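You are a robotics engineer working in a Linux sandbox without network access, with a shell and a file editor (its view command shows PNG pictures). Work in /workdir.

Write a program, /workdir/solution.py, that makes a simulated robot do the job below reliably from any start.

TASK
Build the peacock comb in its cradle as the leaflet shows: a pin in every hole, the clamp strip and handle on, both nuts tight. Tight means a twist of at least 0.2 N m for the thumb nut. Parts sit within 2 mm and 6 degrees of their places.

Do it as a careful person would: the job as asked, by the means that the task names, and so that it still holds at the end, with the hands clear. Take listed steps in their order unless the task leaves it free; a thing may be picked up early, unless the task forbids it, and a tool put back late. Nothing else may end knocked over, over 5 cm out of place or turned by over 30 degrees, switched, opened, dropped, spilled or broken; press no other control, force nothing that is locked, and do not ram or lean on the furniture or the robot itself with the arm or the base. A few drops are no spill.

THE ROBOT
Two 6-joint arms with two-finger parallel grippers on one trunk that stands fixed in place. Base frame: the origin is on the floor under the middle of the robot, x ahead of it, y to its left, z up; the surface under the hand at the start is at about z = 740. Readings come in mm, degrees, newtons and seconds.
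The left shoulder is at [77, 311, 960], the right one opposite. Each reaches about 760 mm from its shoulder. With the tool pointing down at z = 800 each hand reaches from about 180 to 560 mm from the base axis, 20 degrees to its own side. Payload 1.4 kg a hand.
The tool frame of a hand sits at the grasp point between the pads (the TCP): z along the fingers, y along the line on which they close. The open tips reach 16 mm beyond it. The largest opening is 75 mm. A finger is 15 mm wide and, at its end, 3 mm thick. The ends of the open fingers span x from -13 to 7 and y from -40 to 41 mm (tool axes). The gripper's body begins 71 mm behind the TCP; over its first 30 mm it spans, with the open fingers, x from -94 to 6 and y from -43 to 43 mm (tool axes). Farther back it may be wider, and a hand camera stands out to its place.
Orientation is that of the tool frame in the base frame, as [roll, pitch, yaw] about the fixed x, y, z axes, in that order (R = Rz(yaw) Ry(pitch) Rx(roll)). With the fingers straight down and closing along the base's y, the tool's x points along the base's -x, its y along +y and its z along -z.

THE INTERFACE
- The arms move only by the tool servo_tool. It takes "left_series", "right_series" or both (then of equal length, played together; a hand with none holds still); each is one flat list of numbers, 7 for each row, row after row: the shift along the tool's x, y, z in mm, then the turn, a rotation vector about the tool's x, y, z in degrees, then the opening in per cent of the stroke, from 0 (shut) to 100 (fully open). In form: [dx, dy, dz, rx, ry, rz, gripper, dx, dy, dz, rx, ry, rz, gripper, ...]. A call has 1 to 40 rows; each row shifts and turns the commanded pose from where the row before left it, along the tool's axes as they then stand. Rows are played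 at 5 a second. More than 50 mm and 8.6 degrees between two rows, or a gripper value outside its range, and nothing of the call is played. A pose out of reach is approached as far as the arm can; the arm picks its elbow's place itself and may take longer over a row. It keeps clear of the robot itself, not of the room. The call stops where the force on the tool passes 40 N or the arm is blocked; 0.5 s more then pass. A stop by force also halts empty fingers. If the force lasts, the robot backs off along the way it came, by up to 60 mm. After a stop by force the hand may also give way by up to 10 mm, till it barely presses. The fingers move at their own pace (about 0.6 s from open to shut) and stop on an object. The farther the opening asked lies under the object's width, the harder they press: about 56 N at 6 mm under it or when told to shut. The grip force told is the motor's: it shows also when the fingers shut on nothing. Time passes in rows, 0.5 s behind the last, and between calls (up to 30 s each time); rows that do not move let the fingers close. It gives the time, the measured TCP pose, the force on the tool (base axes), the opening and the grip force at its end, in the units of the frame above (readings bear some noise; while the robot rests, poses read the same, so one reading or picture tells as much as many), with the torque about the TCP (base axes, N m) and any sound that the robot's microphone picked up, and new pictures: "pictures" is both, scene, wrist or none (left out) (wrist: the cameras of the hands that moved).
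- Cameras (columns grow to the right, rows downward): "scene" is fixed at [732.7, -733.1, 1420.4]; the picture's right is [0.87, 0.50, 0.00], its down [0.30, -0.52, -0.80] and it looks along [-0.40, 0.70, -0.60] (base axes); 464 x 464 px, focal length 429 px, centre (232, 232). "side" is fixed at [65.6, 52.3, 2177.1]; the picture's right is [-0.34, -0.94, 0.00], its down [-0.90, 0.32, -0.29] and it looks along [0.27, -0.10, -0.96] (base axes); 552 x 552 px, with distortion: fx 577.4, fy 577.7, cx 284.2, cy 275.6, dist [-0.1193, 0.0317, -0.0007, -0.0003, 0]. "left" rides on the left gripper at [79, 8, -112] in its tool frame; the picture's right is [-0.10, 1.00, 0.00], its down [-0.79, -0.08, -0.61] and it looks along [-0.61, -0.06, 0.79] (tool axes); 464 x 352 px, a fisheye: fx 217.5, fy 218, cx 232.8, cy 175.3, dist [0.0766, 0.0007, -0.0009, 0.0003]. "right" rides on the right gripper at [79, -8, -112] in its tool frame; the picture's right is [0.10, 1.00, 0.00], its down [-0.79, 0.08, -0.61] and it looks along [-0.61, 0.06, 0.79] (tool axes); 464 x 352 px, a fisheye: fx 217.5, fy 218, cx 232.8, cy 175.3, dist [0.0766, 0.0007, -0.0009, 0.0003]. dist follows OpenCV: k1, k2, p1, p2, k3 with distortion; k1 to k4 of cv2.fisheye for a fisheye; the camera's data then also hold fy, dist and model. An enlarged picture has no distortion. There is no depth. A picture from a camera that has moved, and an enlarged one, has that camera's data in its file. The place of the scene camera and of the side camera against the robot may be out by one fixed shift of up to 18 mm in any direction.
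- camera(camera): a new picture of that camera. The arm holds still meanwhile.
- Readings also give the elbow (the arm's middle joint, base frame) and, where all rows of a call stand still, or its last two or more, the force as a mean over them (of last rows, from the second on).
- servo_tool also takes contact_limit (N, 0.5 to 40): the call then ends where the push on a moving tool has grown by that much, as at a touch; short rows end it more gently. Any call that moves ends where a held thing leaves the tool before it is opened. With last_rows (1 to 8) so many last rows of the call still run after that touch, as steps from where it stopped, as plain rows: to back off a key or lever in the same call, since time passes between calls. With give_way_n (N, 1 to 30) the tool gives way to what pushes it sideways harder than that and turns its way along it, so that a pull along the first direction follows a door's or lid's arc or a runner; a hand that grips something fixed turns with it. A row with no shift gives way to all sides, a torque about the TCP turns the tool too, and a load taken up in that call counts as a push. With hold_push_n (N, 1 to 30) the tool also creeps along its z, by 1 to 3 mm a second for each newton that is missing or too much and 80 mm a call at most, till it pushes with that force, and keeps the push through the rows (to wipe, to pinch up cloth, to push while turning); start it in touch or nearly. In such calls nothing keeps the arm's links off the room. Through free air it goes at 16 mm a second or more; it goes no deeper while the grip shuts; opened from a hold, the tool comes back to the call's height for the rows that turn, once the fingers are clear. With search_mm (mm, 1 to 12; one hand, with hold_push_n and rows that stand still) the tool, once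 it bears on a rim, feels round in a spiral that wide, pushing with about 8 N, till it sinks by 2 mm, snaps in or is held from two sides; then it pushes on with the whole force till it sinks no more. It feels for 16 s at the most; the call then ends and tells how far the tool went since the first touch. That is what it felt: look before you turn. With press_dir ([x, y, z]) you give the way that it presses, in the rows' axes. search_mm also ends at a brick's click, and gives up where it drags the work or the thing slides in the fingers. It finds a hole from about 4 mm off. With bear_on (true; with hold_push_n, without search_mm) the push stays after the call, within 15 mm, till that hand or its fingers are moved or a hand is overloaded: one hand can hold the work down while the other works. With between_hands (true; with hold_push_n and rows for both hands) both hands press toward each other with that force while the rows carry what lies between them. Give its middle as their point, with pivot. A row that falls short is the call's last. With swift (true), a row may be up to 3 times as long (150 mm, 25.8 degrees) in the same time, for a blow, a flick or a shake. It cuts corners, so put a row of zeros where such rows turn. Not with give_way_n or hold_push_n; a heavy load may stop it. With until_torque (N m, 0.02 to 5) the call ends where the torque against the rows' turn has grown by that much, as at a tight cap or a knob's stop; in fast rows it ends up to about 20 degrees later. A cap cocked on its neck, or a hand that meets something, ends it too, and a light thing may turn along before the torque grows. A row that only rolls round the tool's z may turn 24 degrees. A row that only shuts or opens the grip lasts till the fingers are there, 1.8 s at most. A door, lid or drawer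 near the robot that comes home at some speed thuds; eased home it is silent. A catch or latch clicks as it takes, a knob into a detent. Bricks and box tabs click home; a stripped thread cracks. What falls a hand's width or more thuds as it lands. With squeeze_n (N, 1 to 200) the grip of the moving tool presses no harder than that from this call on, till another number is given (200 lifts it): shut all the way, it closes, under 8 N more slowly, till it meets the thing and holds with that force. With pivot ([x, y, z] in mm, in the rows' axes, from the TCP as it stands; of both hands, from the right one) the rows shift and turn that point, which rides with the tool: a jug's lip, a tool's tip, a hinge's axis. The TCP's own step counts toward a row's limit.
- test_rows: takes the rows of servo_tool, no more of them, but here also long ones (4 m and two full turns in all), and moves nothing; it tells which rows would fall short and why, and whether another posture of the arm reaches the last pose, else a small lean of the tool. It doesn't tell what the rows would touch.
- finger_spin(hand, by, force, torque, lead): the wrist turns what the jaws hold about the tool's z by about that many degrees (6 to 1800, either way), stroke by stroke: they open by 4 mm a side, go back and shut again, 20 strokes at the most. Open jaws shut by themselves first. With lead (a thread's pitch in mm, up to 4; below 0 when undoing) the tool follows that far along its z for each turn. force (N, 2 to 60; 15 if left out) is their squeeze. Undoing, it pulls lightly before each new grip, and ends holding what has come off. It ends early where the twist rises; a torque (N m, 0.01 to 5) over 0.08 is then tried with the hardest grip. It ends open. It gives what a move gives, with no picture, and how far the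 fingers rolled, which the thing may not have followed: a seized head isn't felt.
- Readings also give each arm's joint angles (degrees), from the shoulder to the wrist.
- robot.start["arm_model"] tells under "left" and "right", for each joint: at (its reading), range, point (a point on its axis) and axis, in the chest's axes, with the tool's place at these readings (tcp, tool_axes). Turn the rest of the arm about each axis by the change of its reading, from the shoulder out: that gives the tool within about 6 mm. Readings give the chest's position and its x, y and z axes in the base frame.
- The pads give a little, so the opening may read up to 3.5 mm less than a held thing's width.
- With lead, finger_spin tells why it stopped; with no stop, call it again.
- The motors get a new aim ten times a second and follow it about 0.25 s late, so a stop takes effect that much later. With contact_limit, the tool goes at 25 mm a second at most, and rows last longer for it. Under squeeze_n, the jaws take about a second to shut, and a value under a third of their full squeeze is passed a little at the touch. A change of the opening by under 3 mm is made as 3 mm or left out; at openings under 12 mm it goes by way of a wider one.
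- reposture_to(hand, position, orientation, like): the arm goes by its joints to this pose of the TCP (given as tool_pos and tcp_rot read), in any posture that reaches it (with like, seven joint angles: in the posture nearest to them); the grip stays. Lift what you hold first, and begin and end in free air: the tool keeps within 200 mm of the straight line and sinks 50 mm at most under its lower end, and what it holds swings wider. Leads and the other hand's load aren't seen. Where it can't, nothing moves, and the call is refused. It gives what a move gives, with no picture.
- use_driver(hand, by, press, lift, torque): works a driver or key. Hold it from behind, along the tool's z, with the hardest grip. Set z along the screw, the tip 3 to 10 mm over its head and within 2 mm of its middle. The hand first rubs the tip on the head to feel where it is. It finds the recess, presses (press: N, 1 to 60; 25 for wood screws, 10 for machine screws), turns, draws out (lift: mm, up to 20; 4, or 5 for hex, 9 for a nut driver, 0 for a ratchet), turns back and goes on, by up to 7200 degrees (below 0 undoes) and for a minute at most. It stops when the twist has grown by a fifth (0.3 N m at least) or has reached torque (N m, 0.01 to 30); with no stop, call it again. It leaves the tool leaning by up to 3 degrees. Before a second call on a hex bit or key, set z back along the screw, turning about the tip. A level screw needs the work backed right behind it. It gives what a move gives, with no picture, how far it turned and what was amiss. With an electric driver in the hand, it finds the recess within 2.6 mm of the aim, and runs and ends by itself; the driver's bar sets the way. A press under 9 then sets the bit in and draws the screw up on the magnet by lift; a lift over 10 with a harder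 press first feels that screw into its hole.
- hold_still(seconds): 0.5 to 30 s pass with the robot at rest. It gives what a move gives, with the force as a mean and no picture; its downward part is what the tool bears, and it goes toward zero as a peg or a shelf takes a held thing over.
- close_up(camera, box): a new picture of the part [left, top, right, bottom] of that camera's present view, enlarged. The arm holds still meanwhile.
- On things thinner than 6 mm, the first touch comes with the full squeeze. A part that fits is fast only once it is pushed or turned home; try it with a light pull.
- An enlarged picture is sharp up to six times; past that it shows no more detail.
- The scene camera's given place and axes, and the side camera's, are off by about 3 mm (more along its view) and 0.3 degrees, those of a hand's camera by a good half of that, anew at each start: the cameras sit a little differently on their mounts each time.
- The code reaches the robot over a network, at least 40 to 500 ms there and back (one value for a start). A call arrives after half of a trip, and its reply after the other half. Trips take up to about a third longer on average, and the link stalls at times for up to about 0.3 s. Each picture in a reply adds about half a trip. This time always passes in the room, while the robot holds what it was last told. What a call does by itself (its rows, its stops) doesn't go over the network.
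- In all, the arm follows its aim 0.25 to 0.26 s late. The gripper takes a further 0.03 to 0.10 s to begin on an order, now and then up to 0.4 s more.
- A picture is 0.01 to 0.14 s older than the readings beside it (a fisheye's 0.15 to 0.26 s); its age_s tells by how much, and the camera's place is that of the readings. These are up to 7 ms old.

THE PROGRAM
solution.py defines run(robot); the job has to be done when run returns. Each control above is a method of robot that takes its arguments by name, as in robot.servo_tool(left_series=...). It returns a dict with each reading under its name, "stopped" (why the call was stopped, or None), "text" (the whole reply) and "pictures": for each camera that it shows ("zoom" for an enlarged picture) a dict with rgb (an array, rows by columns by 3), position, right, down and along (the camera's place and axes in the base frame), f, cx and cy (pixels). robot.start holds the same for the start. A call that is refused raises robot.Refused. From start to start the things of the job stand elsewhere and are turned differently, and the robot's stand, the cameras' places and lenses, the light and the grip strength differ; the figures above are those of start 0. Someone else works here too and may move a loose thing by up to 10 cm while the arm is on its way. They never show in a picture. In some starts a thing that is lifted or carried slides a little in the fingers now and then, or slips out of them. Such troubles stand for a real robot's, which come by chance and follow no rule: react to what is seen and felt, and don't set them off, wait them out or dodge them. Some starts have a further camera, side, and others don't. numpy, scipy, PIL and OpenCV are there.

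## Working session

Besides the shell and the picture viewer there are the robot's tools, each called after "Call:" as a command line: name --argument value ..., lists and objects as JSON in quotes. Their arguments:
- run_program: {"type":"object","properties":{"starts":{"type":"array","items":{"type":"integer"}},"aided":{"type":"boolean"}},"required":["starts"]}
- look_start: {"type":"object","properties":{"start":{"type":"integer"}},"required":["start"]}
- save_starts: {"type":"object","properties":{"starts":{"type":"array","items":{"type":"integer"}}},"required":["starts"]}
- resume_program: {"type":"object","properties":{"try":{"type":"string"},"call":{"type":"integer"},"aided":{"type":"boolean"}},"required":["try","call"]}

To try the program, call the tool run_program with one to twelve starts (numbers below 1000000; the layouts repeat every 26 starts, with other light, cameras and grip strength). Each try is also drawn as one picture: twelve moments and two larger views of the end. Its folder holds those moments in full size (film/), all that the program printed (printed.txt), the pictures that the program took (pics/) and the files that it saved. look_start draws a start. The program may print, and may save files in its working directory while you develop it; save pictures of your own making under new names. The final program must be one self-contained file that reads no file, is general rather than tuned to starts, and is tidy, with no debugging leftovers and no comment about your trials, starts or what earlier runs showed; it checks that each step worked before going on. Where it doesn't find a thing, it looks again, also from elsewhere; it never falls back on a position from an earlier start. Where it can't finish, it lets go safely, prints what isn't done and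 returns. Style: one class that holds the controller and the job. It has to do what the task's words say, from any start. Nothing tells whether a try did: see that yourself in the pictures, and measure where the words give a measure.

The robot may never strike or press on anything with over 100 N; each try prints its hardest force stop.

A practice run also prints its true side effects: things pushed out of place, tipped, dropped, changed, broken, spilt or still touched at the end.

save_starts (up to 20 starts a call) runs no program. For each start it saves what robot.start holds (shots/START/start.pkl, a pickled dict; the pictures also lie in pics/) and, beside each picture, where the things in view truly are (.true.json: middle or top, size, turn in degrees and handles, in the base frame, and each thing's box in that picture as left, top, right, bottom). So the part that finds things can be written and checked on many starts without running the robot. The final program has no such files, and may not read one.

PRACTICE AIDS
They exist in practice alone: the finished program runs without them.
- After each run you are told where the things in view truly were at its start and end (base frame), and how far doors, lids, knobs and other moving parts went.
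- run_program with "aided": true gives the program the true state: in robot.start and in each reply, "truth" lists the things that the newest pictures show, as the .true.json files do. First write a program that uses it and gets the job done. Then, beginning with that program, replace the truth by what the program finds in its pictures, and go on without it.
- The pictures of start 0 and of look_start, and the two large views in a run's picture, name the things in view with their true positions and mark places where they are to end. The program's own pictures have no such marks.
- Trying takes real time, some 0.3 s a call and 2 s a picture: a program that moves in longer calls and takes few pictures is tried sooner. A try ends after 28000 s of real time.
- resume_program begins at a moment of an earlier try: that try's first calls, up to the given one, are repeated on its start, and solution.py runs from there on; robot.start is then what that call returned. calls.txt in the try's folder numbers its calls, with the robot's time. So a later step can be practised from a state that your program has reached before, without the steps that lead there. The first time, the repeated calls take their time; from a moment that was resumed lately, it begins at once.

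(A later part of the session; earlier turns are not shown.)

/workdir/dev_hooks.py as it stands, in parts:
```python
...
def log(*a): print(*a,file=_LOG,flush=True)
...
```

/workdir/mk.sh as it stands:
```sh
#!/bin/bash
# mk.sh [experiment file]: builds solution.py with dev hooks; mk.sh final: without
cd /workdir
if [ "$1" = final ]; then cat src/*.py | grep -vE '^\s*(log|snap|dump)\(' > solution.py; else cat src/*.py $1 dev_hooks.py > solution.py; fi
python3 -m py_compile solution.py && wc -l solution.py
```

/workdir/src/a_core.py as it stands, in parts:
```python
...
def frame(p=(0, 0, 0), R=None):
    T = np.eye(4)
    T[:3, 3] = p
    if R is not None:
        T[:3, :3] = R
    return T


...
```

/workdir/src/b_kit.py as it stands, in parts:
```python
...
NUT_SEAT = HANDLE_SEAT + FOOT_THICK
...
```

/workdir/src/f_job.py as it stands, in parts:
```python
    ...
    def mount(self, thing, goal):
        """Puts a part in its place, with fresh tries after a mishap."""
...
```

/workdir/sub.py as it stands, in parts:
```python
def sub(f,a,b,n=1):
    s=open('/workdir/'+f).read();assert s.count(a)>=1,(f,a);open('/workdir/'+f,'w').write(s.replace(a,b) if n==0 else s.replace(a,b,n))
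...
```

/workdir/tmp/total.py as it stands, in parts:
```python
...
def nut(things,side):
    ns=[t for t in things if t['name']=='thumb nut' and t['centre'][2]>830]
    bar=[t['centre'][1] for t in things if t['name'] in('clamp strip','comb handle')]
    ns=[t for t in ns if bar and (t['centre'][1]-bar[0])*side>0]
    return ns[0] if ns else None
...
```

```bash
cd /workdir; cat src/b_kit.py | head -90
```

```text
# ---------------------------------------------------------------- the kit's measures

TABLE_TOP, BOARD_TOP, BAR_TOP, STUD_TOP = 740.0, 753.0, 808.8, 846.3
SKID_TOP, RACK_TOP = 761.0, 807.0
BOARD_X, BOARD_Y, TABLE_EDGE = (-180.0, 119.6), (-410.0, 410.0), -240.0
IN_FRONT = (480.0, 0.0, 0.0)
SIDES = {'left': 1, 'right': -1}
NEAR_ROW = [(-11.0, y) for y in (77.0, 33.0, -11.0, -55.0)]
FAR_ROW = [(11.0, y) for y in (-77.0, -33.0, 11.0, 55.0)]
RACK_X, RACK_Y = 20.0, (200.0, 242.0, 284.0, 326.0)
STUD_Y = 108.0
PIN_HEAD, PIN_SHANK = 12.0, 50.0
STRIP_THICK, FOOT_THICK, NUT_HIGH, NUT_WIDE = 8.0, 3.0, 15.0, 26.0
GRIP_HEIGHT = 34.0
STRIP_SEAT = BAR_TOP + PIN_HEAD
HANDLE_SEAT = STRIP_SEAT + STRIP_THICK
NUT_SEAT = HANDLE_SEAT + FOOT_THICK
THREAD_TOP, THREAD_PITCH = 838.0, 1.0
NUT_CLEAR = 38.0
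NUT_STEP = 8
SNUG, TIGHT = 0.12, 0.33
LAY_BYS = [(-105, y) for y in range(-270, 271, 90)] + [(-55, -280), (-55, 280)]
LOOKOUTS = [((-190, 190, 1000), -8, 16), ((-70, 300, 1000), -20, 22), ((-200, 90, 930), 10, 10), ((-150, 400, 950), -30, 16)]


def bore(radius, x, y, z):
    return turned([(radius, -0.02), (radius, 0.02)], HOLE, (x, y, z), sides=16)


def kit_shape():
    solids = [block(BOARD_X, BOARD_Y, (TABLE_TOP, BOARD_TOP), PLY, TABLE),
              block((-21, 21), (-125, 125), (795, BAR_TOP), MAPLE)]
    for s in (1, -1):
        solids += [block((-30, 30), (94 * s, 136 * s), (BOARD_TOP, 795), WALNUT),
                   block((-30, 30), (125.5 * s, 136 * s), (795, 803.7), WALNUT),
                   block((-30, -21.5), (94 * s, 125.5 * s), (795, 803.7), WALNUT),
                   block((21.5, 30), (94 * s, 125.5 * s), (795, 803.7), WALNUT),
                   block((8, 32), (175 * s, 351 * s), (793, RACK_TOP), WALNUT),
                   block((8, 32), (175 * s, 185 * s), (BOARD_TOP, 793), WALNUT),
                   block((8, 32), (341 * s, 351 * s), (BOARD_TOP, 793), WALNUT),
                   block((-120, -90), (200 + 66 * s, 200 + 74 * s), (BOARD_TOP, SKID_TOP), MAPLE),
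                   turned([(3, BAR_TOP), (3, 841.5), (1, STUD_TOP)], STEEL, (0, STUD_Y * s, 0), sides=16)]
    return shape(solids)


def finger_solids(gap, sections):
    """Both fingers between cross-sections, each given as its z, its front and back x and its thickness at these."""
    def corners(side, z, front, back, *thickness):
        return [(x, side * (y + gap / 2), z) for x, thick in zip((front, back), thickness) for y in (0, thick)]
    return [solid([c for section in part for c in corners(side, *section)], ROBOT) for side in (1, -1) for part in sections]


FINGER_END = [(16.1, 5.2, -6.5, 1.1, 1.1), (12, 7.3, -9.7, 1.8, 1.8), (-14.1, 7.3, -30.3, 6.33, 2)]
FINGER_ROOT = [FINGER_END[-1], (-66, 7.3, -71.3, 28, 2)]
FINGER_WAIST = [(-14.1, 7.3, -32, 6.33, 6), (-38, 7.3, -58, 16, 13)]
FINGER_HEEL = [FINGER_WAIST[-1], (-52, 7.3, -96, 22, 20), (-68, 7.3, -96, 25, 23)]


@lru_cache(maxsize=None)
def hand_shape(gap):
    """The fingers, the gripper's body, the wrist and the camera, in the tool frame."""
    return shape(finger_solids(gap, (FINGER_END, FINGER_WAIST, FINGER_HEEL))
                 + [block((-98, 6), (-48, 48), (-101, -66), ROBOT), block((-78, -10), (-34, 34), (-200, -101), ROBOT),
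                    block((6, 93), (-22, 22), (-132, -97), ROBOT)])


KIT = kit_shape()
COMB = shape(KIT.solids[1:])
DESK = shape([block((TABLE_EDGE, 500), (-700, 700), (700, TABLE_TOP), TABLE)])
PIN = shape([turned([(6, 0), (6, PIN_HEAD - 0.7), (5.3, PIN_HEAD)], BRASS),
             turned([(0.25, -PIN_SHANK), (1, 4 - PIN_SHANK), (1, 0)], STEEL, sides=12)])
STRIP = shape([block((-19, 19), (-125, 125), (0, STRIP_THICK), WALNUT)]
              + [bore(3.75, 0, STUD_Y * s, STRIP_THICK) for s in (1, -1)])
HANDLE = shape([block((-11, 11), (63 * s, 121 * s), (0, FOOT_THICK), BRASS) for s in (1, -1)]
               + [block((-11, 11), (63 * s, 66 * s), (FOOT_THICK, 44), BRASS) for s in (1, -1)]
               + [turned([(7, -63), (10, -35), (10.7, 0), (10, 35), (7, 63)], RED, (0, 0, GRIP_HEIGHT), spin(X * 90))]
               + [bore(3.5, 0, STUD_Y * s, FOOT_THICK) for s in (1, -1)])
NUT = shape([turned([(12.8, 5), (12.8, NUT_HIGH - 1), (12.2, NUT_HIGH)], BRASS, sides=32), turned([(7.5, 0), (7.5, 5)], BRASS),
             bore(3.1, 0, 0, NUT_HIGH)])


def ground(points):
    x, y = points[..., 0], points[..., 1]
    return np.where((x > BOARD_X[0]) & (x < BOARD_X[1]) & (np.abs(y) < BOARD_Y[1]), BOARD_TOP, TABLE_TOP)


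def lies_low(T):
    """Tells whether a part lies on the ground rather than in a rack or on the comb."""
    return T[2, 3] < RACK_TOP - 10
```

```bash
cd /workdir; sed -n 225,550p src/f_job.py
```

```text
    # ------------------------------------------------------------ taking and placing

    def watch_load(self, hand):
        """Measures, with both hands' cameras, how the load sits between the fingers."""
        self.look(hand)
        T = self.pose(hand)
        if not self.measure([hand, self.other(hand)], hand.load, spread((1.5, 0.7, 1.5), (1.5, 3, 1.5), T[:3, :3]), at(T, PAD)):
            self.carry(hand)
            raise Unfinished(f'the {hand.load.kind.name} does not show in the fingers')
        hand.grip = inv(self.pose(hand)) @ hand.load.pose
        log('   grip', hand.grip[:3, 3], hand.grip[:3, 2])

    def hover(self, hand, entry, height):
        """The pose from which the shoulder alone sinks the tool by this height to the entry pose."""
        q = self.posture(hand, entry)[0]
        J = true_pose(hand, q, hand.slack)[1]
        q = q + np.eye(6)[1] * height / J[2, 1]
        return true_pose(hand, q, hand.slack)[0], J[:, 1]

    def sink(self, hand, depth):
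        J = true_pose(hand, hand.q, hand.slack)[1]
        count = int(depth / 3) + 1
        self.play(hand, [hand.q - np.eye(6)[1] * depth / J[2, 1] * (k + 1) / count for k in range(count)], picture=True, free=False)

    def rise(self, hand, height, picture=False):
        self.play(hand, self.line(hand, frame(Z * height) @ self.pose(hand), 8), picture=picture, free=False)

    def close_on(self, hand, G, width):
        """Brings the open jaws exactly to a pose and shuts them; tells whether they hold something of this width."""
        weigh = demands(G, at(G, PAD), 1.2, 1.2, 2)
        for allowed in (2, 3, 4):
            if self.trim(hand, G, weigh) < allowed:
                self.play(hand, gap=0)
                return -4 < hand.gap - width < 2.5
            self.play(hand, self.line(hand, frame(way_out(G) * 8) @ G))
            self.play(hand, self.line(hand, G, 4))
        return False

    def take(self, thing, way):
        hand, kind = way.hand, thing.kind
        thing.pose = way.start
        thing.misses.append(thing.pose)
        out, racked = self.way_off(hand, thing, thing.pose, way.hold)[1], not lies_low(thing.pose)
        self.travel(hand, frame(out * 40) @ thing.pose @ way.hold, kind.opening, True)
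        self.confirm([hand], thing, self.doubt(hand) + (spread((1, 1, 0.3), 0.3) if racked else spread((1.5, 1.5, 0.5), 1.5)))
        self.play(hand, self.line(hand, frame(out * 16) @ thing.pose @ way.hold), picture=True)
        self.confirm([hand], thing, spread((0.7, 0.7, 0.4), 0.4))
        G = thing.pose @ way.hold
        self.play(hand, self.line(hand, frame(out) @ G, 5))
        thing.last = thing.pose
        if not self.close_on(hand, G, kind.width):
            thing.pose = None
            self.back_off(hand, kind.opening)
            raise Unfinished(f'the fingers missed the {kind.name}')
        thing.misses.pop()
        self.look(hand)
        hand.load, hand.grip = thing, inv(self.pose(hand)) @ thing.pose
        log('   grip', hand.grip[:3, 3], hand.grip[:3, 2])
        self.play(hand, self.line(hand, frame(Z * (kind.entry + 14 - thing.pose[2, 3]) if racked else out * 28) @ self.pose(hand), 8), free=False)

    def line_up(self, hand, entry):
        """Brings the load just over its entry pose, so that sinking takes it there."""
        for _ in range(6):
            G, slide = self.hover(hand, entry @ inv(hand.grip), 6)
            leads = at(G @ hand.grip, hand.load.kind.leads)
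            weigh = demands(G, leads, 0.8, 2.5, 2.5, slide[:3] + np.cross(slide[3:] * DEG, leads.mean(0) - G[:3, 3]))
            miss = np.linalg.norm(weigh @ between(self.pose(hand), G, G[:3, 3]))
            log('   miss', miss)
            if miss < 1.4:
                return
            before = hand.q
            self.trim(hand, G, weigh)
            if hand.q is before:
                return
            self.watch_load(hand)

    def offset(self, thing, goal):
        """How far a thing's leading points lie beside and above those of its goal, and its tilt against it."""
        goal = max((goal @ frame(R=R) for R in thing.kind.turns), key=lambda T: T[:3, 0] @ thing.pose[:3, 0])
        off = at(thing.pose, thing.kind.leads) - at(goal, thing.kind.leads)
        return np.linalg.norm(off[:, :2], axis=1).max(), off[:, 2].max(), np.arccos(min(1, thing.pose[2, 2])) / DEG

    def sits(self, thing, goal):
        beside, above, tilt = self.offset(thing, goal)
        log('   sits', beside, above, tilt)
        return beside < 3 and abs(above) < 2 and tilt < 5

    def start_in(self, hand, entry, goal):
        """Sinks the load from over its entry pose, and farther if it only rubs; tells whether it has entered."""
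        thing = hand.load
        for depth in (8, 18):
            self.sink(hand, thing.pose[2, 3] - max(entry[2, 3] - depth, goal[2, 3] + 9 - depth))
            self.watch_load(hand)
            beside, above, _ = self.offset(thing, entry)
            log('   entered', beside, above)
            if beside > 2.5 or above < -2.5:
                return beside < 2.5
        return False

    def insert(self, hand, goal):
        """Starts the load into its hole or onto its studs, and lowers it home."""
        thing = hand.load
        entry = frame(Z * (thing.kind.entry - goal[2, 3])) @ goal
        self.travel(hand, frame(Z * 15) @ entry @ inv(hand.grip), picture=True)
        self.stand_by(self.other(hand), np.r_[goal[:2, 3], 835])
        for _ in range(5):
            self.watch_load(hand)
            self.line_up(hand, entry)
            if self.start_in(hand, entry, goal):
                self.play(hand, self.line(hand, goal @ inv(hand.grip), 4), picture=True, free=False)
                self.watch_load(hand)
                if self.offset(thing, goal)[1] < max(4, 0.4 * (entry[2, 3] - goal[2, 3])):
                    return
            self.rise(hand, entry[2, 3] + 14 - at(thing.pose, thing.kind.leads * (1, 1, 0))[:, 2].min(), True)
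        raise Unfinished(f'the {thing.kind.name} does not go in')

    def back_off(self, hand, gap):
        self.play(hand, gap=gap)
        T = self.pose(hand)
        self.play(hand, self.line(hand, frame(way_out(T) * 40) @ T), picture=True)

    def let_go(self, hand):
        thing, hand.load = hand.load, None
        self.back_off(hand, thing.kind.opening)

    def lay_down(self, hand, place):
        """Lets the load go just over the board; it is then to be found anew."""
        thing = hand.load
        self.travel(hand, frame(Z * 20) @ place @ inv(hand.grip), picture=True)
        with suppress(Unfinished):
            self.watch_load(hand)
        G = place @ inv(hand.grip)
        self.play(hand, self.line(hand, frame(Z * 3) @ G, 5))
        self.sink(hand, max(1, at(thing.pose, thing.kind.body.points)[:, 2].min() - BOARD_TOP))
        self.let_go(hand)
        thing.last, thing.pose = None, None

    def recover(self, goal):
        """Frees both hands after a mishap."""
        for hand in self.hands:
            if hand.load:
                thing = hand.load
                self.rise(hand, np.clip(thing.kind.entry + 14 - thing.pose[2, 3], 5, 70))
                places = self.free_places(thing, goal, [lay for lays in thing.kind.lays for lay in lays], False)
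                places += [(10, thing.last)] * int(lies_low(thing.last))
                place = self.easiest(hand, thing, places, inv(hand.grip), 60.0)[1]
                if place is None:
                    self.let_go(hand)
                    thing.pose = None
                else:
                    self.lay_down(hand, place)
            elif hand.gap < 1:
                self.back_off(hand, PINS.opening)

    def mount(self, thing, goal):
        """Puts a part in its place, with fresh tries after a mishap."""
        reason, lookout = f'the {thing.kind.name} does not stay in its place', 0
        for _ in range(8):
            if thing.pose is None:
                self.survey(thing, goal, lookout)
            if self.sits(thing, goal):
                thing.loose = False
                dump(self)
                return
            way = direct = self.plan_direct(thing, thing.pose, goal)
            if direct is None or direct.cost > 5:
                way = self.plan_detour(thing, goal, direct.cost - 3 if direct else 60) or direct
            if way is None:
                reason, lookout = f'the {thing.kind.name} lies where no hand can take it', (lookout + 1) % len(LOOKOUTS)
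                thing.last, thing.pose = None, None
                continue
            log('PLAN', thing.kind.name, 'direct' if way is direct else 'DETOUR', way.hand.name, way.cost, (way.start @ way.hold)[:3, 2], (way.goal @ way.hold)[:3, 2], way.goal[:3, 3])
            try:
                self.take(thing, way)
                if way is direct:
                    self.insert(way.hand, way.goal)
                    self.let_go(way.hand)
                    self.confirm(self.hands, thing, spread((1, 1, 2), 1))
                else:
                    self.lay_down(way.hand, way.goal)
            except Unfinished as mishap:
                reason = mishap
                log('MISHAP', mishap)
                way.hand.troubles.append(way.hand.q)
                self.recover(goal)
        raise Unfinished(reason)

    # ------------------------------------------------------------ turning the nuts

    def sweep(self, hand, nut):
        """The widest run of holds round a nut, in the order of tightening; the fingertips stay well over its seat."""
        place = frame(nut.pose[:3, 3])
        middle, best = self.heading(hand, nut.pose[:3, 3]), (-20.0, None)
        for pitch in range(16, 47, 6):
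            holds = [grip(Z * 11, PAD, middle - k * NUT_STEP, pitch) for k in range(-13, 14)]
            costs = np.array([self.strain(hand, place @ hold) + 100 * (self.room(hand, place @ hold, NUT_CLEAR, nut) < 1.5) for hold in holds])
            for count in range(18, 6, -1):
                for k in range(len(holds) - count + 1):
                    score = count * NUT_STEP / 20 - costs[k:k + count].max() - ((pitch - 20) / 12) ** 2
                    if score > best[0]:
                        best = (score, holds[k:k + count])
        if best[1] is None:
            raise Unfinished('no hand can turn the thumb nut')
        log('SWEEP', hand.name, best[0], len(best[1]), best[1][0][:3, 2])
        return best[1]

    def through(self, hand, poses):
        path = [hand.q]
        for T in poses:
            path.append(self.posture(hand, T, path[-1])[0])
        return path[1:]

    def stroke(self, hand, nut, holds, most, twist):
        """Turns a nut by one grip, feeling the twist on the way; tells whether it takes the given one at the end."""
        if not self.close_on(hand, frame(nut.pose[:3, 3]) @ holds[0], NUTS.width):
            self.back_off(hand, NUT_CLEAR)
            raise Unfinished('the fingers do not get hold of the thumb nut')
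        start, running = self.pose(hand), nut.pose[2, 3] > NUT_SEAT + 1.2
        axis, count, pace = at(start, PAD), min(len(holds) - 1, int(most / NUT_STEP) + 1), 9 if running else 1
        step = -NUT_STEP * np.array([0, 0, 2 * THREAD_PITCH / 360, 0, 0, 1])
        poses = [nudge(step * (k + 1), axis) @ start for k in range(count)]
        felt = [0.0]
        for k in range(0, count, pace):
            ran = self.play(hand, self.through(hand, poses[k:k + pace]), free=False)
            moment = self.reply[hand.name + '_moment'][2]
            if running or not nut.idle:
                nut.idle.append(moment)
            felt.append((felt[-1] + 2 * (moment - np.median(nut.idle))) / 3)
            if not ran or felt[-1] > twist or sum(t > twist * 0.6 for t in felt) > 7:
                break
        by = -between(start, self.pose(hand), axis)[5]
        log('STROKE', hand.name[0], round(by), np.array(felt[1:]), 'z %.2f' % nut.pose[2, 3])
        self.play(hand, gap=NUT_CLEAR)
        nut.pose = frame(-Z * by / 360 * THREAD_PITCH) @ nut.pose
        place = frame(nut.pose[:3, 3])
        self.play(hand, self.through(hand, [place @ hold for hold in holds[max(0, round(by / NUT_STEP) - 1)::-1]]), picture=True)
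        return max(felt[-4:]) > 0.85 * twist

    def screw(self, hand, nut, height, twist):
        """Turns a nut down to a height, or till it takes a twist above that of running free; tells whether it does."""
        holds = self.sweep(hand, nut)
        G = frame(nut.pose[:3, 3]) @ holds[0]
        self.travel(hand, frame(Z * 25) @ G, NUT_CLEAR, True)
        self.play(hand, self.line(hand, G, 5), picture=True)
        for _ in range(60):
            reckoned = nut.pose = frame((0, STUD_Y * hand.side, nut.pose[2, 3]))
            self.measure([hand], nut, spread((0.5, 0.5, 0.4), 0.5))
            nut.pose = frame(reckoned[:3, 3] + (nut.pose - reckoned)[:3, 3] * (1, 1, 0.35))
            left = (nut.pose[2, 3] - height) / THREAD_PITCH * 360
            if left < 20 or self.stroke(hand, nut, holds, left, twist):
                self.back_off(hand, NUT_CLEAR)
                return left >= 20
        self.back_off(hand, NUT_CLEAR)
        raise Unfinished('a thumb nut does not run down its stud')

    def tighten(self, hand, nut):
        if not self.screw(hand, nut, NUT_SEAT - 3, TIGHT):
            raise Unfinished('a thumb nut does not get tight')
        if nut.pose[2, 3] > NUT_SEAT + 2:
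            raise Unfinished('a thumb nut binds above its seat')

    # ------------------------------------------------------------ the job

    def nearest(self, kind, goal):
        loose = [t for t in self.things if t.kind is kind and t.loose]
        return min(loose, key=lambda t: np.inf if t.pose is None else abs(t.pose[1, 3] - goal[1, 3]))

    def get_ready(self):
        for hand in self.hands:
            self.park(hand)
        if not any(self.find_kit(name) for name in ('scene', 'side', 'scene') if name in self.robot.start['pictures']):
            raise Unfinished('the kit is nowhere to be seen')
        for hand in self.hands:
            self.calibrate(hand)
            self.stand_by(hand, Z * HANDLE_SEAT)

    def put_pins(self):
        for hole in NEAR_ROW + FAR_ROW:
            goal = frame((*hole, BAR_TOP))
            self.mount(self.nearest(PINS, goal), goal)

    def put_strip(self):
        self.mount(self.nearest(STRIPS, np.eye(4)), frame(Z * STRIP_SEAT))

    def put_handle(self):
        self.mount(self.nearest(HANDLES, np.eye(4)), frame(Z * HANDLE_SEAT))

    def put_nuts(self):
        """The strip rocks on the outer pins, so the first nut waits just over its seat till the second bears."""
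        for hand, height in zip(self.hands, (NUT_SEAT + 0.6, NUT_SEAT - 2)):
            goal = frame((0, STUD_Y * hand.side, THREAD_TOP))
            hand.nut = self.nearest(NUTS, goal)
            self.mount(hand.nut, goal)
            self.screw(hand, hand.nut, height, SNUG)

    def tighten_nuts(self):
        """Goes over both nuts in turn, three times, since a nut may catch for a moment before it is tight."""
        for hand in self.hands * 3:
            self.tighten(hand, hand.nut)

    def build(self):
        steps = [('finding the kit', self.get_ready), ('the pins', self.put_pins), ('the clamp strip', self.put_strip),
                 ('the handle', self.put_handle), ('the thumb nuts', self.put_nuts), ('tightening the nuts', self.tighten_nuts)]
        try:
            while steps:
                steps[0][1]()
                steps.pop(0)
                dump(self)
            print('The comb is built and both nuts are tight.')
        except (Unfinished, self.robot.Refused) as reason:
            print(f'Not done: {", ".join(name for name, _ in steps)} ({reason}).')
        with suppress(Unfinished, self.robot.Refused):
            self.recover(np.eye(4))
        for hand in self.hands:
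            with suppress(Unfinished, self.robot.Refused):
                self.park(hand)


def run(robot):
    CombBuilder(robot).build()
```

```bash
cd /workdir; mkdir -p old/src_043; cp src/*.py old/src_043/; python3 - <<'EOF'
exec(open('sub.py').read())
sub('src/f_job.py', """            nut.pose = frame(reckoned[:3, 3] + (nut.pose - reckoned)[:3, 3] * (1, 1, 0.35))
""", """            x, y, z = (nut.pose - reckoned)[:3, 3]
            log('   seen z %.2f' % z)
            nut.pose = frame((x, y, 0.35 * (z - np.clip(z, -SIGHT_PLAY, SIGHT_PLAY)))) @ reckoned
""")
sub('src/f_job.py', """        \"\"\"Turns a nut down to a height, or till it takes a twist above that of running free; tells whether it does.\"\"\"
""", """        \"\"\"Turns a nut down to a height, or till it takes a twist above that of running free; tells whether it does.

        Its height is reckoned from the turns, and corrected where the camera shows that it does not follow them.\"\"\"
""")
sub('src/f_job.py', "(NUT_SEAT + 0.6, NUT_SEAT - 2)", "(NUT_SEAT + 0.25, NUT_SEAT - 2)")
sub('src/f_job.py', """            self.mount(hand.nut, goal)
""", """            self.mount(hand.nut, goal)
            hand.nut.pose = goal
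""")
sub('src/b_kit.py', "NUT_STEP = 8\n", "NUT_STEP = 8\nSIGHT_PLAY = 0.6\n")
EOF
./mk.sh exp/e19.py; cat exp/e19.py; cat tmp/total.py; cat sum.sh
```

```text
1655 solution.py

def undo(b,hand,steps=5):
    nut=hand.nut;holds=b.sweep(hand,nut)[::-1][2:]
    nut.pose=frame((0,STUD_Y*hand.side,nut.pose[2,3]))
    G=frame(nut.pose[:3,3])@holds[0]
    b.travel(hand,frame(Z*25)@G,NUT_CLEAR,True);b.play(hand,b.line(hand,G,5),picture=True)
    b.measure([hand],nut,spread((0.5,0.5,0.4),0.5));nut.pose=frame(nut.pose[:3,3])
    b.close_on(hand,frame(nut.pose[:3,3])@holds[0],NUTS.width)
    start=b.pose(hand);axis=at(start,PAD);step=NUT_STEP*np.array([0,0,2/360,0,0,1]);out=[]
    for k in range(steps):
        b.play(hand,b.through(hand,[nudge(step*(k+1),axis)@start]),free=False)
        out.append(round(100*b.reply[hand.name+'_moment'][2]))
    log('UNDO',hand.name,out,'idle %.2f'%np.median(nut.idle));print('undo',hand.name,out,'idle %.2f'%np.median(nut.idle))
    b.back_off(hand,NUT_CLEAR)
def run(robot):
    b=CombBuilder(robot);b.build()
    for h in b.hands[::-1]: undo(b,h,5)
    for h in b.hands: b.park(h)
import sys,pickle,re,numpy as np
def nut(things,side):
    ns=[t for t in things if t['name']=='thumb nut' and t['centre'][2]>830]
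    bar=[t['centre'][1] for t in things if t['name'] in('clamp strip','comb handle')]
    ns=[t for t in ns if bar and (t['centre'][1]-bar[0])*side>0]
    return ns[0] if ns else None
for run in sys.argv[1:]:
    D=pickle.load(open(f'/workdir/runs/{run}/log.pkl','rb'));tr=[d for d in D if d['kind']=='truth']
    S=[];raw=[];U={}
    for l in open(f'/workdir/runs/{run}/dev.txt'):
        m=re.match(r'#(\d+) (\w) t\d+ rows (\d+) at \[(.*?)\] err \[(.*?)\].* F \[(.*?)\] \[(.*?)\] gap (\S+) (\S+)',l)
        if m and float(m[9])>20 and 22<float(m[8])<27:
            if m[3]=='0': raw=[];a=int(m[1])
            else: raw.append(round(100*float(m[7].split(',')[2])));b=int(m[1])
        if l.startswith('STROKE'): S.append((l.split()[1][0],a,b,raw,float(l.split()[2])))
        if l.startswith('UNDO'): U[l.split()[1][0]]=min(raw)
    tot=dict(l=0,r=0);hist=dict(l=[],r=[]);steps=dict(l=[],r=[]);last={};phase=[]
    for h,a,b,raw,by in S:
        side=1 if h=='l' else -1
        before=[x for x in (nut(d['things'],side) for d in tr if d['n']<=a) if x];after=[x for x in (nut(d['things'],side) for d in tr if d['n']>b) if x]
        y0=last.get(h,before[-1]['yaw']);last[h]=after[0]['yaw']
        tot[h]+=(y0-after[0]['yaw']+120)%360-120
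        hist[h].append((tot[h],after[0]['foot_top_z'][0],after[0]['centre'][2],after[0]['foot_top_z'][1]))
        if phase and phase[-1][0]==h: phase[-1]=(h,tot[h])
        else: phase.append((h,tot[h]))
    # thread height at zero turn, from the rounded heights
    z0={}
    for h in 'lr':
        H=np.array(hist[h]);H=H[H[:,0]<H[-1,0]-300]
        z0[h]=np.mean(np.r_[H[:,1],H[:,2]-7.5,H[:,3]-15]+np.tile(H[:,0],3)/360)
    print(run[1:3]+run[9:].rjust(4),'z0 %.2f %.2f'%(z0['l'],z0['r']),' '.join('%s%d'%(h,t) for h,t in phase[:4]),'| end turn',int(tot['l']),int(tot['r']),'z %.2f %.2f'%(z0['l']-tot['l']/360,z0['r']-tot['r']/360),'undo',U.get('l'),U.get('r'))
#!/bin/bash
for d in /workdir/runs/$1_*; do echo "== $(basename $d) $(tail -1 $d/printed.txt | cut -c1-150) | $(grep STATE $d/dev.txt | tail -1)"; grep -E "MISHAP|DETOUR|!!|Traceback|Error" $d/dev.txt | sed 's/  */ /g' | cut -c1-150 | head -${2:-8}; done
```

Call:
run_program --starts '[81,115,130,144,156,157,160,161,165,168]' --aided true

```text
start 81: the program ran to its end; ended at 1746 s after 805 calls; force stops 0; side effects: none; picture: runs/044_start81/film.png
truly, at the start (base frame, mm): comb pin middle [531.0, 230.0, 788.0], turned -90.0 degrees; comb pin middle [531.0, 272.0, 788.0], turned -90.0 degrees; comb pin middle [531.0, 314.0, 788.0], turned -90.0 degrees; comb pin middle [531.0, 356.0, 788.0], turned -90.0 degrees; comb pin middle [531.0, -170.0, 788.0], turned -90.0 degrees; comb pin middle [531.0, -212.0, 788.0], turned -90.0 degrees; comb pin middle [531.0, -254.0, 788.0], turned -90.0 degrees; comb pin middle [531.0, -296.0, 788.0], turned -90.0 degrees; clamp strip middle [406.0, 230.0, 765.0], turned -90.0 degrees; comb handle middle [436.0, -325.0, 770.0], turned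 -90.0 degrees; thumb nut middle [337.0, -124.0, 760.0], turned -175.0 degrees; thumb nut middle [348.0, 260.0, 760.0], turned -52.0 degrees; comb bar middle [511.0, 30.0, 821.0], turned -90.0 degrees; kit board middle [481.0, 30.0, 773.0], turned -90.0 degrees
truly, at the end (base frame, mm): comb pin middle [499.0, 108.0, 790.0], turned -105.0 degrees; comb pin middle [499.0, 64.0, 790.0], turned -119.0 degrees; comb pin middle [521.0, 42.0, 790.0], turned -119.0 degrees; comb pin middle [521.0, 85.0, 790.0], turned -120.0 degrees; comb pin middle [500.0, 19.0, 790.0], turned -74.0 degrees; comb pin middle [500.0, -24.0, 790.0], turned -74.0 degrees; comb pin middle [522.0, -2.0, 790.0], turned -60.0 degrees; clamp strip middle [511.0, 31.0, 825.0], turned -90.0 degrees; comb handle middle [511.0, 31.0, 851.0], turned 90.0 degrees; thumb nut middle [511.0, -78.0, 839.0], turned 149.0 degrees; thumb nut middle [510.0, 138.0, 839.0], turned -87.0 degrees
The comb is built and both nuts are tight.
undo right [-14, -44, -39, -48, -30] idle 0.05
undo left [-19, -23, -42, -36, -30] idle 0.06

start 115: the program ran to its end; ended at 1548 s after 761 calls; force stops 0; side effects: none; picture: runs/044_start115/film.png
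truly, at the start (base frame, mm): comb pin middle [531.0, 230.0, 788.0], turned -90.0 degrees; comb pin middle [531.0, 272.0, 788.0], turned -90.0 degrees; comb pin middle [531.0, 314.0, 788.0], turned -90.0 degrees; comb pin middle [531.0, 356.0, 788.0], turned -90.0 degrees; comb pin middle [531.0, -170.0, 788.0], turned -90.0 degrees; comb pin middle [531.0, -212.0, 788.0], turned -90.0 degrees; comb pin middle [531.0, -254.0, 788.0], turned -90.0 degrees; comb pin middle [531.0, -296.0, 788.0], turned -90.0 degrees; clamp strip middle [406.0, 230.0, 765.0], turned -90.0 degrees; comb handle middle [348.0, -253.0, 775.0], turned -74.0 degrees; thumb nut middle [455.0, -208.0, 760.0], turned -143.0 degrees; thumb nut middle [468.0, 231.0, 760.0], turned -166.0 degrees; comb bar middle [511.0, 30.0, 821.0], turned -90.0 degrees; kit board middle [481.0, 30.0, 773.0], turned -90.0 degrees
truly, at the end (base frame, mm): comb pin middle [500.0, 107.0, 790.0], turned -105.0 degrees; comb pin middle [500.0, 62.0, 790.0], turned -120.0 degrees; comb pin middle [522.0, 41.0, 790.0], turned -120.0 degrees; comb pin middle [522.0, 85.0, 790.0], turned -120.0 degrees; comb pin middle [500.0, 19.0, 790.0], turned -74.0 degrees; comb pin middle [500.0, -25.0, 790.0], turned -75.0 degrees; comb pin middle [522.0, -3.0, 790.0], turned -60.0 degrees; clamp strip middle [511.0, 29.0, 825.0], turned -90.0 degrees; comb handle middle [511.0, 30.0, 851.0], turned 90.0 degrees; thumb nut middle [512.0, -79.0, 839.0], turned 150.0 degrees; thumb nut middle [510.0, 137.0, 839.0], turned -170.0 degrees
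The comb is built and both nuts are tight.
undo right [-17, -40, -35, -33, -32] idle 0.06
undo left [-43, -46, -31, -26, -19] idle 0.05

start 130: the program ran to its end; ended at 1572 s after 779 calls; force stops 0; side effects: none; picture: runs/044_start130/film.png
truly, at the start (base frame, mm): comb pin middle [531.0, 180.0, 788.0], turned -90.0 degrees; comb pin middle [531.0, 222.0, 788.0], turned -90.0 degrees; comb pin middle [531.0, 264.0, 788.0], turned -90.0 degrees; comb pin middle [531.0, 306.0, 788.0], turned -90.0 degrees; comb pin middle [531.0, -220.0, 788.0], turned -90.0 degrees; comb pin middle [531.0, -262.0, 788.0], turned -90.0 degrees; comb pin middle [531.0, -304.0, 788.0], turned -90.0 degrees; comb pin middle [531.0, -346.0, 788.0], turned -90.0 degrees; clamp strip middle [406.0, 180.0, 765.0], turned -90.0 degrees; comb handle middle [406.0, -220.0, 775.0], turned -90.0 degrees; thumb nut middle [428.0, -66.0, 760.0], turned 125.0 degrees; thumb nut middle [456.0, -192.0, 760.0], turned -65.0 degrees; comb bar middle [511.0, -20.0, 821.0], turned -90.0 degrees; kit board middle [481.0, -20.0, 773.0], turned -90.0 degrees
truly, at the end (base frame, mm): comb pin middle [499.0, 58.0, 790.0], turned -105.0 degrees; comb pin middle [500.0, 13.0, 790.0], turned -104.0 degrees; comb pin middle [522.0, -8.0, 790.0], turned -119.0 degrees; comb pin middle [521.0, 35.0, 790.0], turned -120.0 degrees; comb pin middle [500.0, -31.0, 790.0], turned -73.0 degrees; comb pin middle [500.0, -74.0, 790.0], turned -59.0 degrees; comb pin middle [522.0, -96.0, 790.0], turned -74.0 degrees; comb pin middle [522.0, -53.0, 790.0], turned -60.0 degrees; clamp strip middle [511.0, -19.0, 825.0], turned -90.0 degrees; comb handle middle [511.0,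 -19.0, 851.0], turned -90.0 degrees; thumb nut middle [510.0, 88.0, 839.0], turned 158.0 degrees; thumb nut middle [512.0, -128.0, 839.0], turned -154.0 degrees
The comb is built and both nuts are tight.
undo right [-28, -17, -44, -40, -34] idle 0.06
undo left [-41, -42, -41, -28, -23] idle 0.06

start 144: the program ran to its end; ended at 2003 s after 791 calls; force stops 0; side effects: none; picture: runs/044_start144/film.png
truly, at the start (base frame, mm): comb pin middle [531.0, 130.0, 788.0], turned -90.0 degrees; comb pin middle [531.0, 172.0, 788.0], turned -90.0 degrees; comb pin middle [531.0, 214.0, 788.0], turned -90.0 degrees; comb pin middle [531.0, 256.0, 788.0], turned -90.0 degrees; comb pin middle [531.0, -270.0, 788.0], turned -90.0 degrees; comb pin middle [531.0, -312.0, 788.0], turned -90.0 degrees; comb pin middle [531.0, -354.0, 788.0], turned -90.0 degrees; comb pin middle [531.0, -396.0, 788.0], turned -90.0 degrees; clamp strip middle [406.0, 130.0, 765.0], turned -90.0 degrees; comb handle middle [359.0, -327.0, 775.0], turned -90.0 degrees; thumb nut middle [352.0, 25.0, 760.0], turned -148.0 degrees; thumb nut middle [407.0, -238.0, 760.0], turned -42.0 degrees
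truly, at the end (base frame, mm): comb pin middle [500.0, 7.0, 790.0], turned -105.0 degrees; comb pin middle [500.0, -36.0, 790.0], turned -106.0 degrees; comb pin middle [522.0, -59.0, 790.0], turned -120.0 degrees; comb pin middle [521.0, -14.0, 790.0], turned -105.0 degrees; comb pin middle [500.0, -81.0, 790.0], turned -60.0 degrees; comb pin middle [500.0, -125.0, 790.0], turned -60.0 degrees; comb pin middle [523.0, -146.0, 790.0], turned -74.0 degrees; comb pin middle [522.0, -103.0, 790.0], turned -45.0 degrees; clamp strip middle [511.0, -69.0, 825.0], turned -89.0 degrees; comb handle middle [511.0, -69.0, 851.0], turned 90.0 degrees; thumb nut middle [510.0, 38.0, 839.0], turned -141.0 degrees; thumb nut middle [512.0, -178.0, 839.0], turned -102.0 degrees
The comb is built and both nuts are tight.
undo right [-30, -38, -36, -34, -29] idle 0.06
undo left [-43, -34, -33, -23, -19] idle 0.07

start 156: the program ran to its end; ended at 1637 s after 842 calls; force stops 0; side effects: none; picture: runs/044_start156/film.png
truly, at the start (base frame, mm): comb pin middle [531.0, 180.0, 788.0], turned -90.0 degrees; comb pin middle [531.0, 222.0, 788.0], turned -90.0 degrees; comb pin middle [531.0, 264.0, 788.0], turned -90.0 degrees; comb pin middle [531.0, 306.0, 788.0], turned -90.0 degrees; comb pin middle [531.0, -220.0, 788.0], turned -90.0 degrees; comb pin middle [531.0, -262.0, 788.0], turned -90.0 degrees; comb pin middle [531.0, -304.0, 788.0], turned -90.0 degrees; comb pin middle [531.0, -346.0, 788.0], turned -90.0 degrees; clamp strip middle [406.0, 180.0, 765.0], turned -90.0 degrees; comb handle middle [406.0, -220.0, 775.0], turned -90.0 degrees; thumb nut middle [428.0, -66.0, 760.0], turned 125.0 degrees; thumb nut middle [456.0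, -192.0, 760.0], turned -65.0 degrees
truly, at the end (base frame, mm): comb pin middle [500.0, 57.0, 790.0], turned -105.0 degrees; comb pin middle [500.0, 13.0, 790.0], turned -104.0 degrees; comb pin middle [522.0, -9.0, 790.0], turned -120.0 degrees; comb pin middle [522.0, 35.0, 790.0], turned -119.0 degrees; comb pin middle [500.0, -31.0, 790.0], turned -75.0 degrees; comb pin middle [500.0, -75.0, 790.0], turned -60.0 degrees; comb pin middle [523.0, -97.0, 790.0], turned -74.0 degrees; comb pin middle [522.0, -53.0, 790.0], turned -61.0 degrees; clamp strip middle [511.0, -21.0, 825.0], turned -90.0 degrees; comb handle middle [511.0, -21.0, 851.0], turned -90.0 degrees; thumb nut middle [510.0, 87.0, 839.0], turned 159.0 degrees; thumb nut middle [512.0, -129.0, 839.0], turned -128.0 degrees
The comb is built and both nuts are tight.
undo right [-36, -35, -29, -31, -32] idle 0.06
undo left [-43, -26, -21, -26, -19] idle 0.07

start 157: the program ran to its end; ended at 1804 s after 826 calls; force stops 0; side effects: none; picture: runs/044_start157/film.png
truly, at the start (base frame, mm): comb pin middle [531.0, 180.0, 788.0], turned -90.0 degrees; comb pin middle [531.0, 222.0, 788.0], turned -90.0 degrees; comb pin middle [531.0, 264.0, 788.0], turned -90.0 degrees; comb pin middle [531.0, 306.0, 788.0], turned -90.0 degrees; comb pin middle [531.0, -220.0, 788.0], turned -90.0 degrees; comb pin middle [531.0, -262.0, 788.0], turned -90.0 degrees; comb pin middle [531.0, -304.0, 788.0], turned -90.0 degrees; comb pin middle [531.0, -346.0, 788.0], turned -90.0 degrees; clamp strip middle [406.0, 180.0, 765.0], turned -90.0 degrees; comb handle middle [450.0, -450.0, 760.0], turned -8.0 degrees; thumb nut middle [336.0, 202.0, 760.0], turned 86.0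 degrees; thumb nut middle [495.0, -203.0, 760.0], turned -40.0 degrees
truly, at the end (base frame, mm): comb pin middle [499.0, 57.0, 790.0], turned -104.0 degrees; comb pin middle [500.0, 13.0, 790.0], turned -105.0 degrees; comb pin middle [500.0, -31.0, 790.0], turned -75.0 degrees; comb pin middle [500.0, -75.0, 790.0], turned -60.0 degrees; clamp strip middle [511.0, -21.0, 825.0], turned -89.0 degrees; comb handle middle [511.0, -20.0, 851.0], turned 91.0 degrees; thumb nut middle [510.0, 88.0, 839.0], turned 68.0 degrees; thumb nut middle [512.0, -128.0, 839.0], turned -68.0 degrees
The comb is built and both nuts are tight.
undo right [-31, -34, -31, -27, -23] idle 0.06
undo left [-34, -32, -29, -18, -16] idle 0.05

start 160: the program ran to its end; ended at 1936 s after 881 calls; force stops 0; side effects: none; picture: runs/044_start160/film.png
truly, at the start (base frame, mm): comb pin middle [531.0, 180.0, 788.0], turned -90.0 degrees; comb pin middle [531.0, 222.0, 788.0], turned -90.0 degrees; comb pin middle [531.0, 264.0, 788.0], turned -90.0 degrees; comb pin middle [531.0, 306.0, 788.0], turned -90.0 degrees; comb pin middle [531.0, -220.0, 788.0], turned -90.0 degrees; comb pin middle [531.0, -262.0, 788.0], turned -90.0 degrees; comb pin middle [531.0, -304.0, 788.0], turned -90.0 degrees; comb pin middle [531.0, -346.0, 788.0], turned -90.0 degrees; clamp strip middle [406.0, 180.0, 765.0], turned -90.0 degrees; comb handle middle [406.0, -220.0, 775.0], turned -90.0 degrees; thumb nut middle [466.0, -125.0, 760.0], turned 28.0 degrees; thumb nut middle [321.0, -119.0, 752.0], turned 163.0 degrees; comb bar middle [511.0, -20.0, 821.0], turned -90.0 degrees; kit board middle [481.0, -20.0, 773.0], turned -90.0 degrees
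truly, at the end (base frame, mm): comb pin middle [500.0, 57.0, 790.0], turned -104.0 degrees; comb pin middle [500.0, 12.0, 790.0], turned -104.0 degrees; comb pin middle [522.0, -9.0, 790.0], turned -120.0 degrees; comb pin middle [522.0, 34.0, 790.0], turned -120.0 degrees; comb pin middle [500.0, -32.0, 790.0], turned -74.0 degrees; comb pin middle [500.0, -75.0, 790.0], turned -60.0 degrees; comb pin middle [522.0, -97.0, 790.0], turned -75.0 degrees; comb pin middle [522.0, -53.0, 790.0], turned -60.0 degrees; clamp strip middle [512.0, -19.0, 825.0], turned -90.0 degrees; comb handle middle [512.0, -20.0, 851.0], turned -90.0 degrees; thumb nut middle [512.0, -128.0, 839.0], turned -15.0 degrees; thumb nut middle [510.0, 88.0, 839.0], turned -82.0 degrees
The comb is built and both nuts are tight.
undo right [-43, -41, -37, -32, -33] idle 0.06
undo left [-44, -40, -26, -25, -20] idle 0.06

start 161: the program ran to its end; ended at 1754 s after 817 calls; force stops 0; side effects: none; picture: runs/044_start161/film.png
truly, at the start (base frame, mm): comb pin middle [531.0, 130.0, 788.0], turned -90.0 degrees; comb pin middle [531.0, 172.0, 788.0], turned -90.0 degrees; comb pin middle [531.0, 214.0, 788.0], turned -90.0 degrees; comb pin middle [531.0, 256.0, 788.0], turned -90.0 degrees; comb pin middle [531.0, -270.0, 788.0], turned -90.0 degrees; comb pin middle [531.0, -312.0, 788.0], turned -90.0 degrees; comb pin middle [531.0, -354.0, 788.0], turned -90.0 degrees; comb pin middle [531.0, -396.0, 788.0], turned -90.0 degrees; clamp strip middle [406.0, 130.0, 765.0], turned -90.0 degrees; comb handle middle [336.0, -291.0, 770.0], turned -109.0 degrees; thumb nut middle [315.0, 63.0, 753.0], turned 90.0 degrees; thumb nut middle [469.0, 118.0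, 760.0], turned -108.0 degrees
truly, at the end (base frame, mm): comb pin middle [500.0, 8.0, 790.0], turned -105.0 degrees; comb pin middle [500.0, -36.0, 790.0], turned -104.0 degrees; comb pin middle [522.0, -58.0, 790.0], turned -119.0 degrees; comb pin middle [522.0, -14.0, 790.0], turned -119.0 degrees; comb pin middle [500.0, -81.0, 790.0], turned -60.0 degrees; comb pin middle [501.0, -125.0, 790.0], turned -75.0 degrees; clamp strip middle [511.0, -69.0, 825.0], turned -90.0 degrees; comb handle middle [511.0, -69.0, 851.0], turned -90.0 degrees; thumb nut middle [510.0, 38.0, 839.0], turned 166.0 degrees; thumb nut middle [512.0, -178.0, 839.0], turned 153.0 degrees
The comb is built and both nuts are tight.
undo right [-43, -37, -37, -31, -29] idle 0.06
undo left [-43, -38, -31, -22, -16] idle 0.05

start 165: the program ran to its end; ended at 1799 s after 987 calls; force stops 0; side effects: none; picture: runs/044_start165/film.png
truly, at the start (base frame, mm): comb pin middle [531.0, 280.0, 788.0], turned -90.0 degrees; comb pin middle [531.0, 322.0, 788.0], turned -90.0 degrees; comb pin middle [531.0, 364.0, 788.0], turned -90.0 degrees; comb pin middle [531.0, 406.0, 788.0], turned -90.0 degrees; comb pin middle [531.0, -120.0, 788.0], turned -90.0 degrees; comb pin middle [531.0, -162.0, 788.0], turned -90.0 degrees; comb pin middle [531.0, -204.0, 788.0], turned -90.0 degrees; comb pin middle [531.0, -246.0, 788.0], turned -90.0 degrees; clamp strip middle [406.0, 280.0, 765.0], turned -90.0 degrees; comb handle middle [445.0, -235.0, 775.0], turned -87.0 degrees; thumb nut middle [336.0, 314.0, 760.0], turned -117.0 degrees; thumb nut middle [317.0, 79.0, 747.0], turned -85.0 degrees
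truly, at the end (base frame, mm): comb pin middle [500.0, 156.0, 790.0], turned -104.0 degrees; comb pin middle [500.0, 112.0, 790.0], turned -119.0 degrees; comb pin middle [500.0, 69.0, 790.0], turned -59.0 degrees; comb pin middle [500.0, 25.0, 790.0], turned -74.0 degrees; clamp strip middle [511.0, 79.0, 825.0], turned -90.0 degrees; comb handle middle [511.0, 79.0, 851.0], turned -90.0 degrees; thumb nut middle [512.0, -28.0, 839.0], turned 109.0 degrees; thumb nut middle [510.0, 188.0, 839.0], turned -108.0 degrees
The comb is built and both nuts are tight.
undo right [-18, -28, -45, -43, -37] idle 0.06
undo left [-40, -38, -35, -25, -21] idle 0.05

start 168: the program ran to its end; ended at 1931 s after 818 calls; force stops 0; side effects: none; picture: runs/044_start168/film.png
truly, at the start (base frame, mm): comb pin middle [531.0, 130.0, 788.0], turned -90.0 degrees; comb pin middle [531.0, 172.0, 788.0], turned -90.0 degrees; comb pin middle [531.0, 214.0, 788.0], turned -90.0 degrees; comb pin middle [531.0, 256.0, 788.0], turned -90.0 degrees; comb pin middle [531.0, -270.0, 788.0], turned -90.0 degrees; comb pin middle [531.0, -312.0, 788.0], turned -90.0 degrees; comb pin middle [531.0, -354.0, 788.0], turned -90.0 degrees; comb pin middle [531.0, -396.0, 788.0], turned -90.0 degrees; clamp strip middle [406.0, 130.0, 765.0], turned -90.0 degrees; comb handle middle [357.0, -167.0, 775.0], turned -77.0 degrees; thumb nut middle [449.0, -214.0, 760.0], turned 48.0 degrees; thumb nut middle [318.0, 78.0, 749.0], turned 31.0 degrees
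truly, at the end (base frame, mm): comb pin middle [500.0, 6.0, 790.0], turned -105.0 degrees; comb pin middle [500.0, -38.0, 790.0], turned -106.0 degrees; comb pin middle [522.0, -60.0, 790.0], turned -120.0 degrees; comb pin middle [522.0, -16.0, 790.0], turned -119.0 degrees; comb pin middle [500.0, -82.0, 790.0], turned -60.0 degrees; comb pin middle [500.0, -126.0, 790.0], turned -75.0 degrees; comb pin middle [522.0, -148.0, 790.0], turned -59.0 degrees; comb pin middle [522.0, -104.0, 790.0], turned -60.0 degrees; clamp strip middle [511.0, -71.0, 825.0], turned -90.0 degrees; comb handle middle [511.0, -70.0, 851.0], turned -89.0 degrees; thumb nut middle [512.0, -179.0, 839.0], turned -19.0 degrees; thumb nut middle [510.0, 37.0, 839.0], turned 12.0 degrees
The comb is built and both nuts are tight.
undo right [-32, -38, -37, -28, -30] idle 0.04
undo left [-19, -45, -40, -30, -27] idle 0.06
```

```bash
cd /workdir; python3 tmp/total.py $(ls runs | grep ^044_); ./sum.sh 044; for s in 81 115 157; do grep "seen z" runs/044_start$s/dev.txt | awk '{printf "%s ", $3}'; echo; done
```

```text
44 115 z0 837.87 837.64 l2147 r2219 l2197 r2248 | end turn 2203 2267 z 831.75 831.34 undo -46 -40
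44 130 z0 837.87 837.64 l2148 r2220 l2202 r2257 | end turn 2204 2268 z 831.75 831.34 undo -42 -44
44 144 z0 837.90 837.68 l2124 r2222 l2203 r2253 | end turn 2207 2266 z 831.77 831.39 undo -43 -38
44 156 z0 837.87 837.64 l2146 r2216 l2200 r2249 | end turn 2205 2262 z 831.75 831.36 undo -43 -36
44 157 z0 837.88 837.65 l2149 r2206 l2201 r2246 | end turn 2203 2258 z 831.76 831.37 undo -34 -34
44 160 z0 837.88 837.64 l2153 r2220 l2203 r2254 | end turn 2206 2270 z 831.75 831.34 undo -44 -43
44 161 z0 837.89 837.68 l2153 r2215 l2206 r2244 | end turn 2211 2266 z 831.74 831.39 undo -43 -43
44 165 z0 837.82 837.66 l2145 r2224 l2198 r2252 | end turn 2201 2271 z 831.71 831.35 undo -40 -45
44 168 z0 837.90 837.67 l2125 r2230 l2199 r2251 | end turn 2204 2261 z 831.78 831.39 undo -45 -38
44  81 z0 837.82 837.65 l2147 r2227 l2201 r2251 | end turn 2203 2265 z 831.70 831.35 undo -42 -48
== 044_start115 undo left [-43, -46, -31, -26, -19] idle 0.05 | STATE 733 cpu 110 real 1468
== 044_start130 undo left [-41, -42, -41, -28, -23] idle 0.06 | STATE 752 cpu 111 real 1526
== 044_start144 undo left [-43, -34, -33, -23, -19] idle 0.07 | STATE 763 cpu 115 real 1810
 !! call 717 servo_tool None ["left hand out of reach, approached as far as the arm can: row 1 (row 1: the arm can't take that pose from this posture;
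== 044_start156 undo left [-43, -26, -21, -26, -19] idle 0.07 | STATE 814 cpu 120 real 1589
 !! call 754 servo_tool None ["right hand out of reach, approached as far as the arm can: row 1 (row 1: the arm can't take that pose from this posture
== 044_start157 undo left [-34, -32, -29, -18, -16] idle 0.05 | STATE 800 cpu 153 real 1748
PLAN handle DETOUR right 2.7564606028631924 [ 0.3 0.25 -0.92] [ 0.27 0.26 -0.93] [-138.81 -90. 764.94]
== 044_start160 undo left [-44, -40, -26, -25, -20] idle 0.06 | STATE 854 cpu 164 real 1851
PLAN thumb nut DETOUR right 2.4169489468947862 [ 0.24 -0.2 -0.95] [ 0.26 -0.46 -0.85] [-105.63 -88.92 755.05]
MISHAP the fingers missed the thumb nut
== 044_start161 undo left [-43, -38, -31, -22, -16] idle 0.05 | STATE 791 cpu 140 real 1722
PLAN thumb nut DETOUR right 1.492426578365424 [ 0.19 -0. -0.98] [-0. -0.45 -0.89] [-105. -82.81 761.24]
== 044_start165 undo left [-40, -38, -35, -25, -21] idle 0.05 | STATE 958 cpu 143 real 1749
PLAN thumb nut DETOUR left 0.6718802744108354 [ 0.15 0.01 -0.99] [ 0.14 0. -0.99] [-55. 280. 754.]
== 044_start168 undo left [-19, -45, -40, -30, -27] idle 0.06 | STATE 792 cpu 136 real 1771
PLAN thumb nut DETOUR left 0.8975442048045884 [ 0.17 -0.03 -0.99] [-0.14 0. -0.99] [-105. 180. 754.]
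== 044_start81 undo left [-19, -23, -42, -36, -30] idle 0.06 | STATE 777 cpu 117 real 1687
MISHAP the thumb nut is not where it was
0.05 0.30 0.28 0.31 0.20 0.39 0.29 0.21 0.40 0.29 0.44 0.37 0.43 0.39 0.33 0.31 0.28 0.02 0.03 0.13 0.10 0.06 0.10 0.19 0.19 0.25 0.23 0.29 0.25 0.28 0.20 0.22 0.11 0.22 0.17 0.19 0.27 0.37 0.25 0.42 0.14 
0.27 0.39 0.38 0.30 0.49 0.40 0.50 0.40 0.45 0.43 0.41 0.36 0.41 0.43 0.38 0.49 0.39 0.39 0.18 0.11 0.13 0.12 0.05 0.02 -0.07 0.01 0.01 0.10 0.04 0.06 0.02 -0.11 -0.07 -0.15 -0.09 0.02 0.26 -0.01 0.38 -0.15 0.42 0.05 
0.35 0.10 0.03 -0.03 0.43 0.27 0.53 0.26 0.22 0.05 0.54 0.43 0.60 0.46 0.66 0.44 0.42 0.42 0.08 0.02 -0.03 0.05 0.07 0.04 0.04 0.16 -0.09 0.01 -0.06 -0.02 -0.07 0.03 -0.05 0.07 -0.10 -0.00 0.42 0.24 0.33 0.25 0.30 0.32 
```

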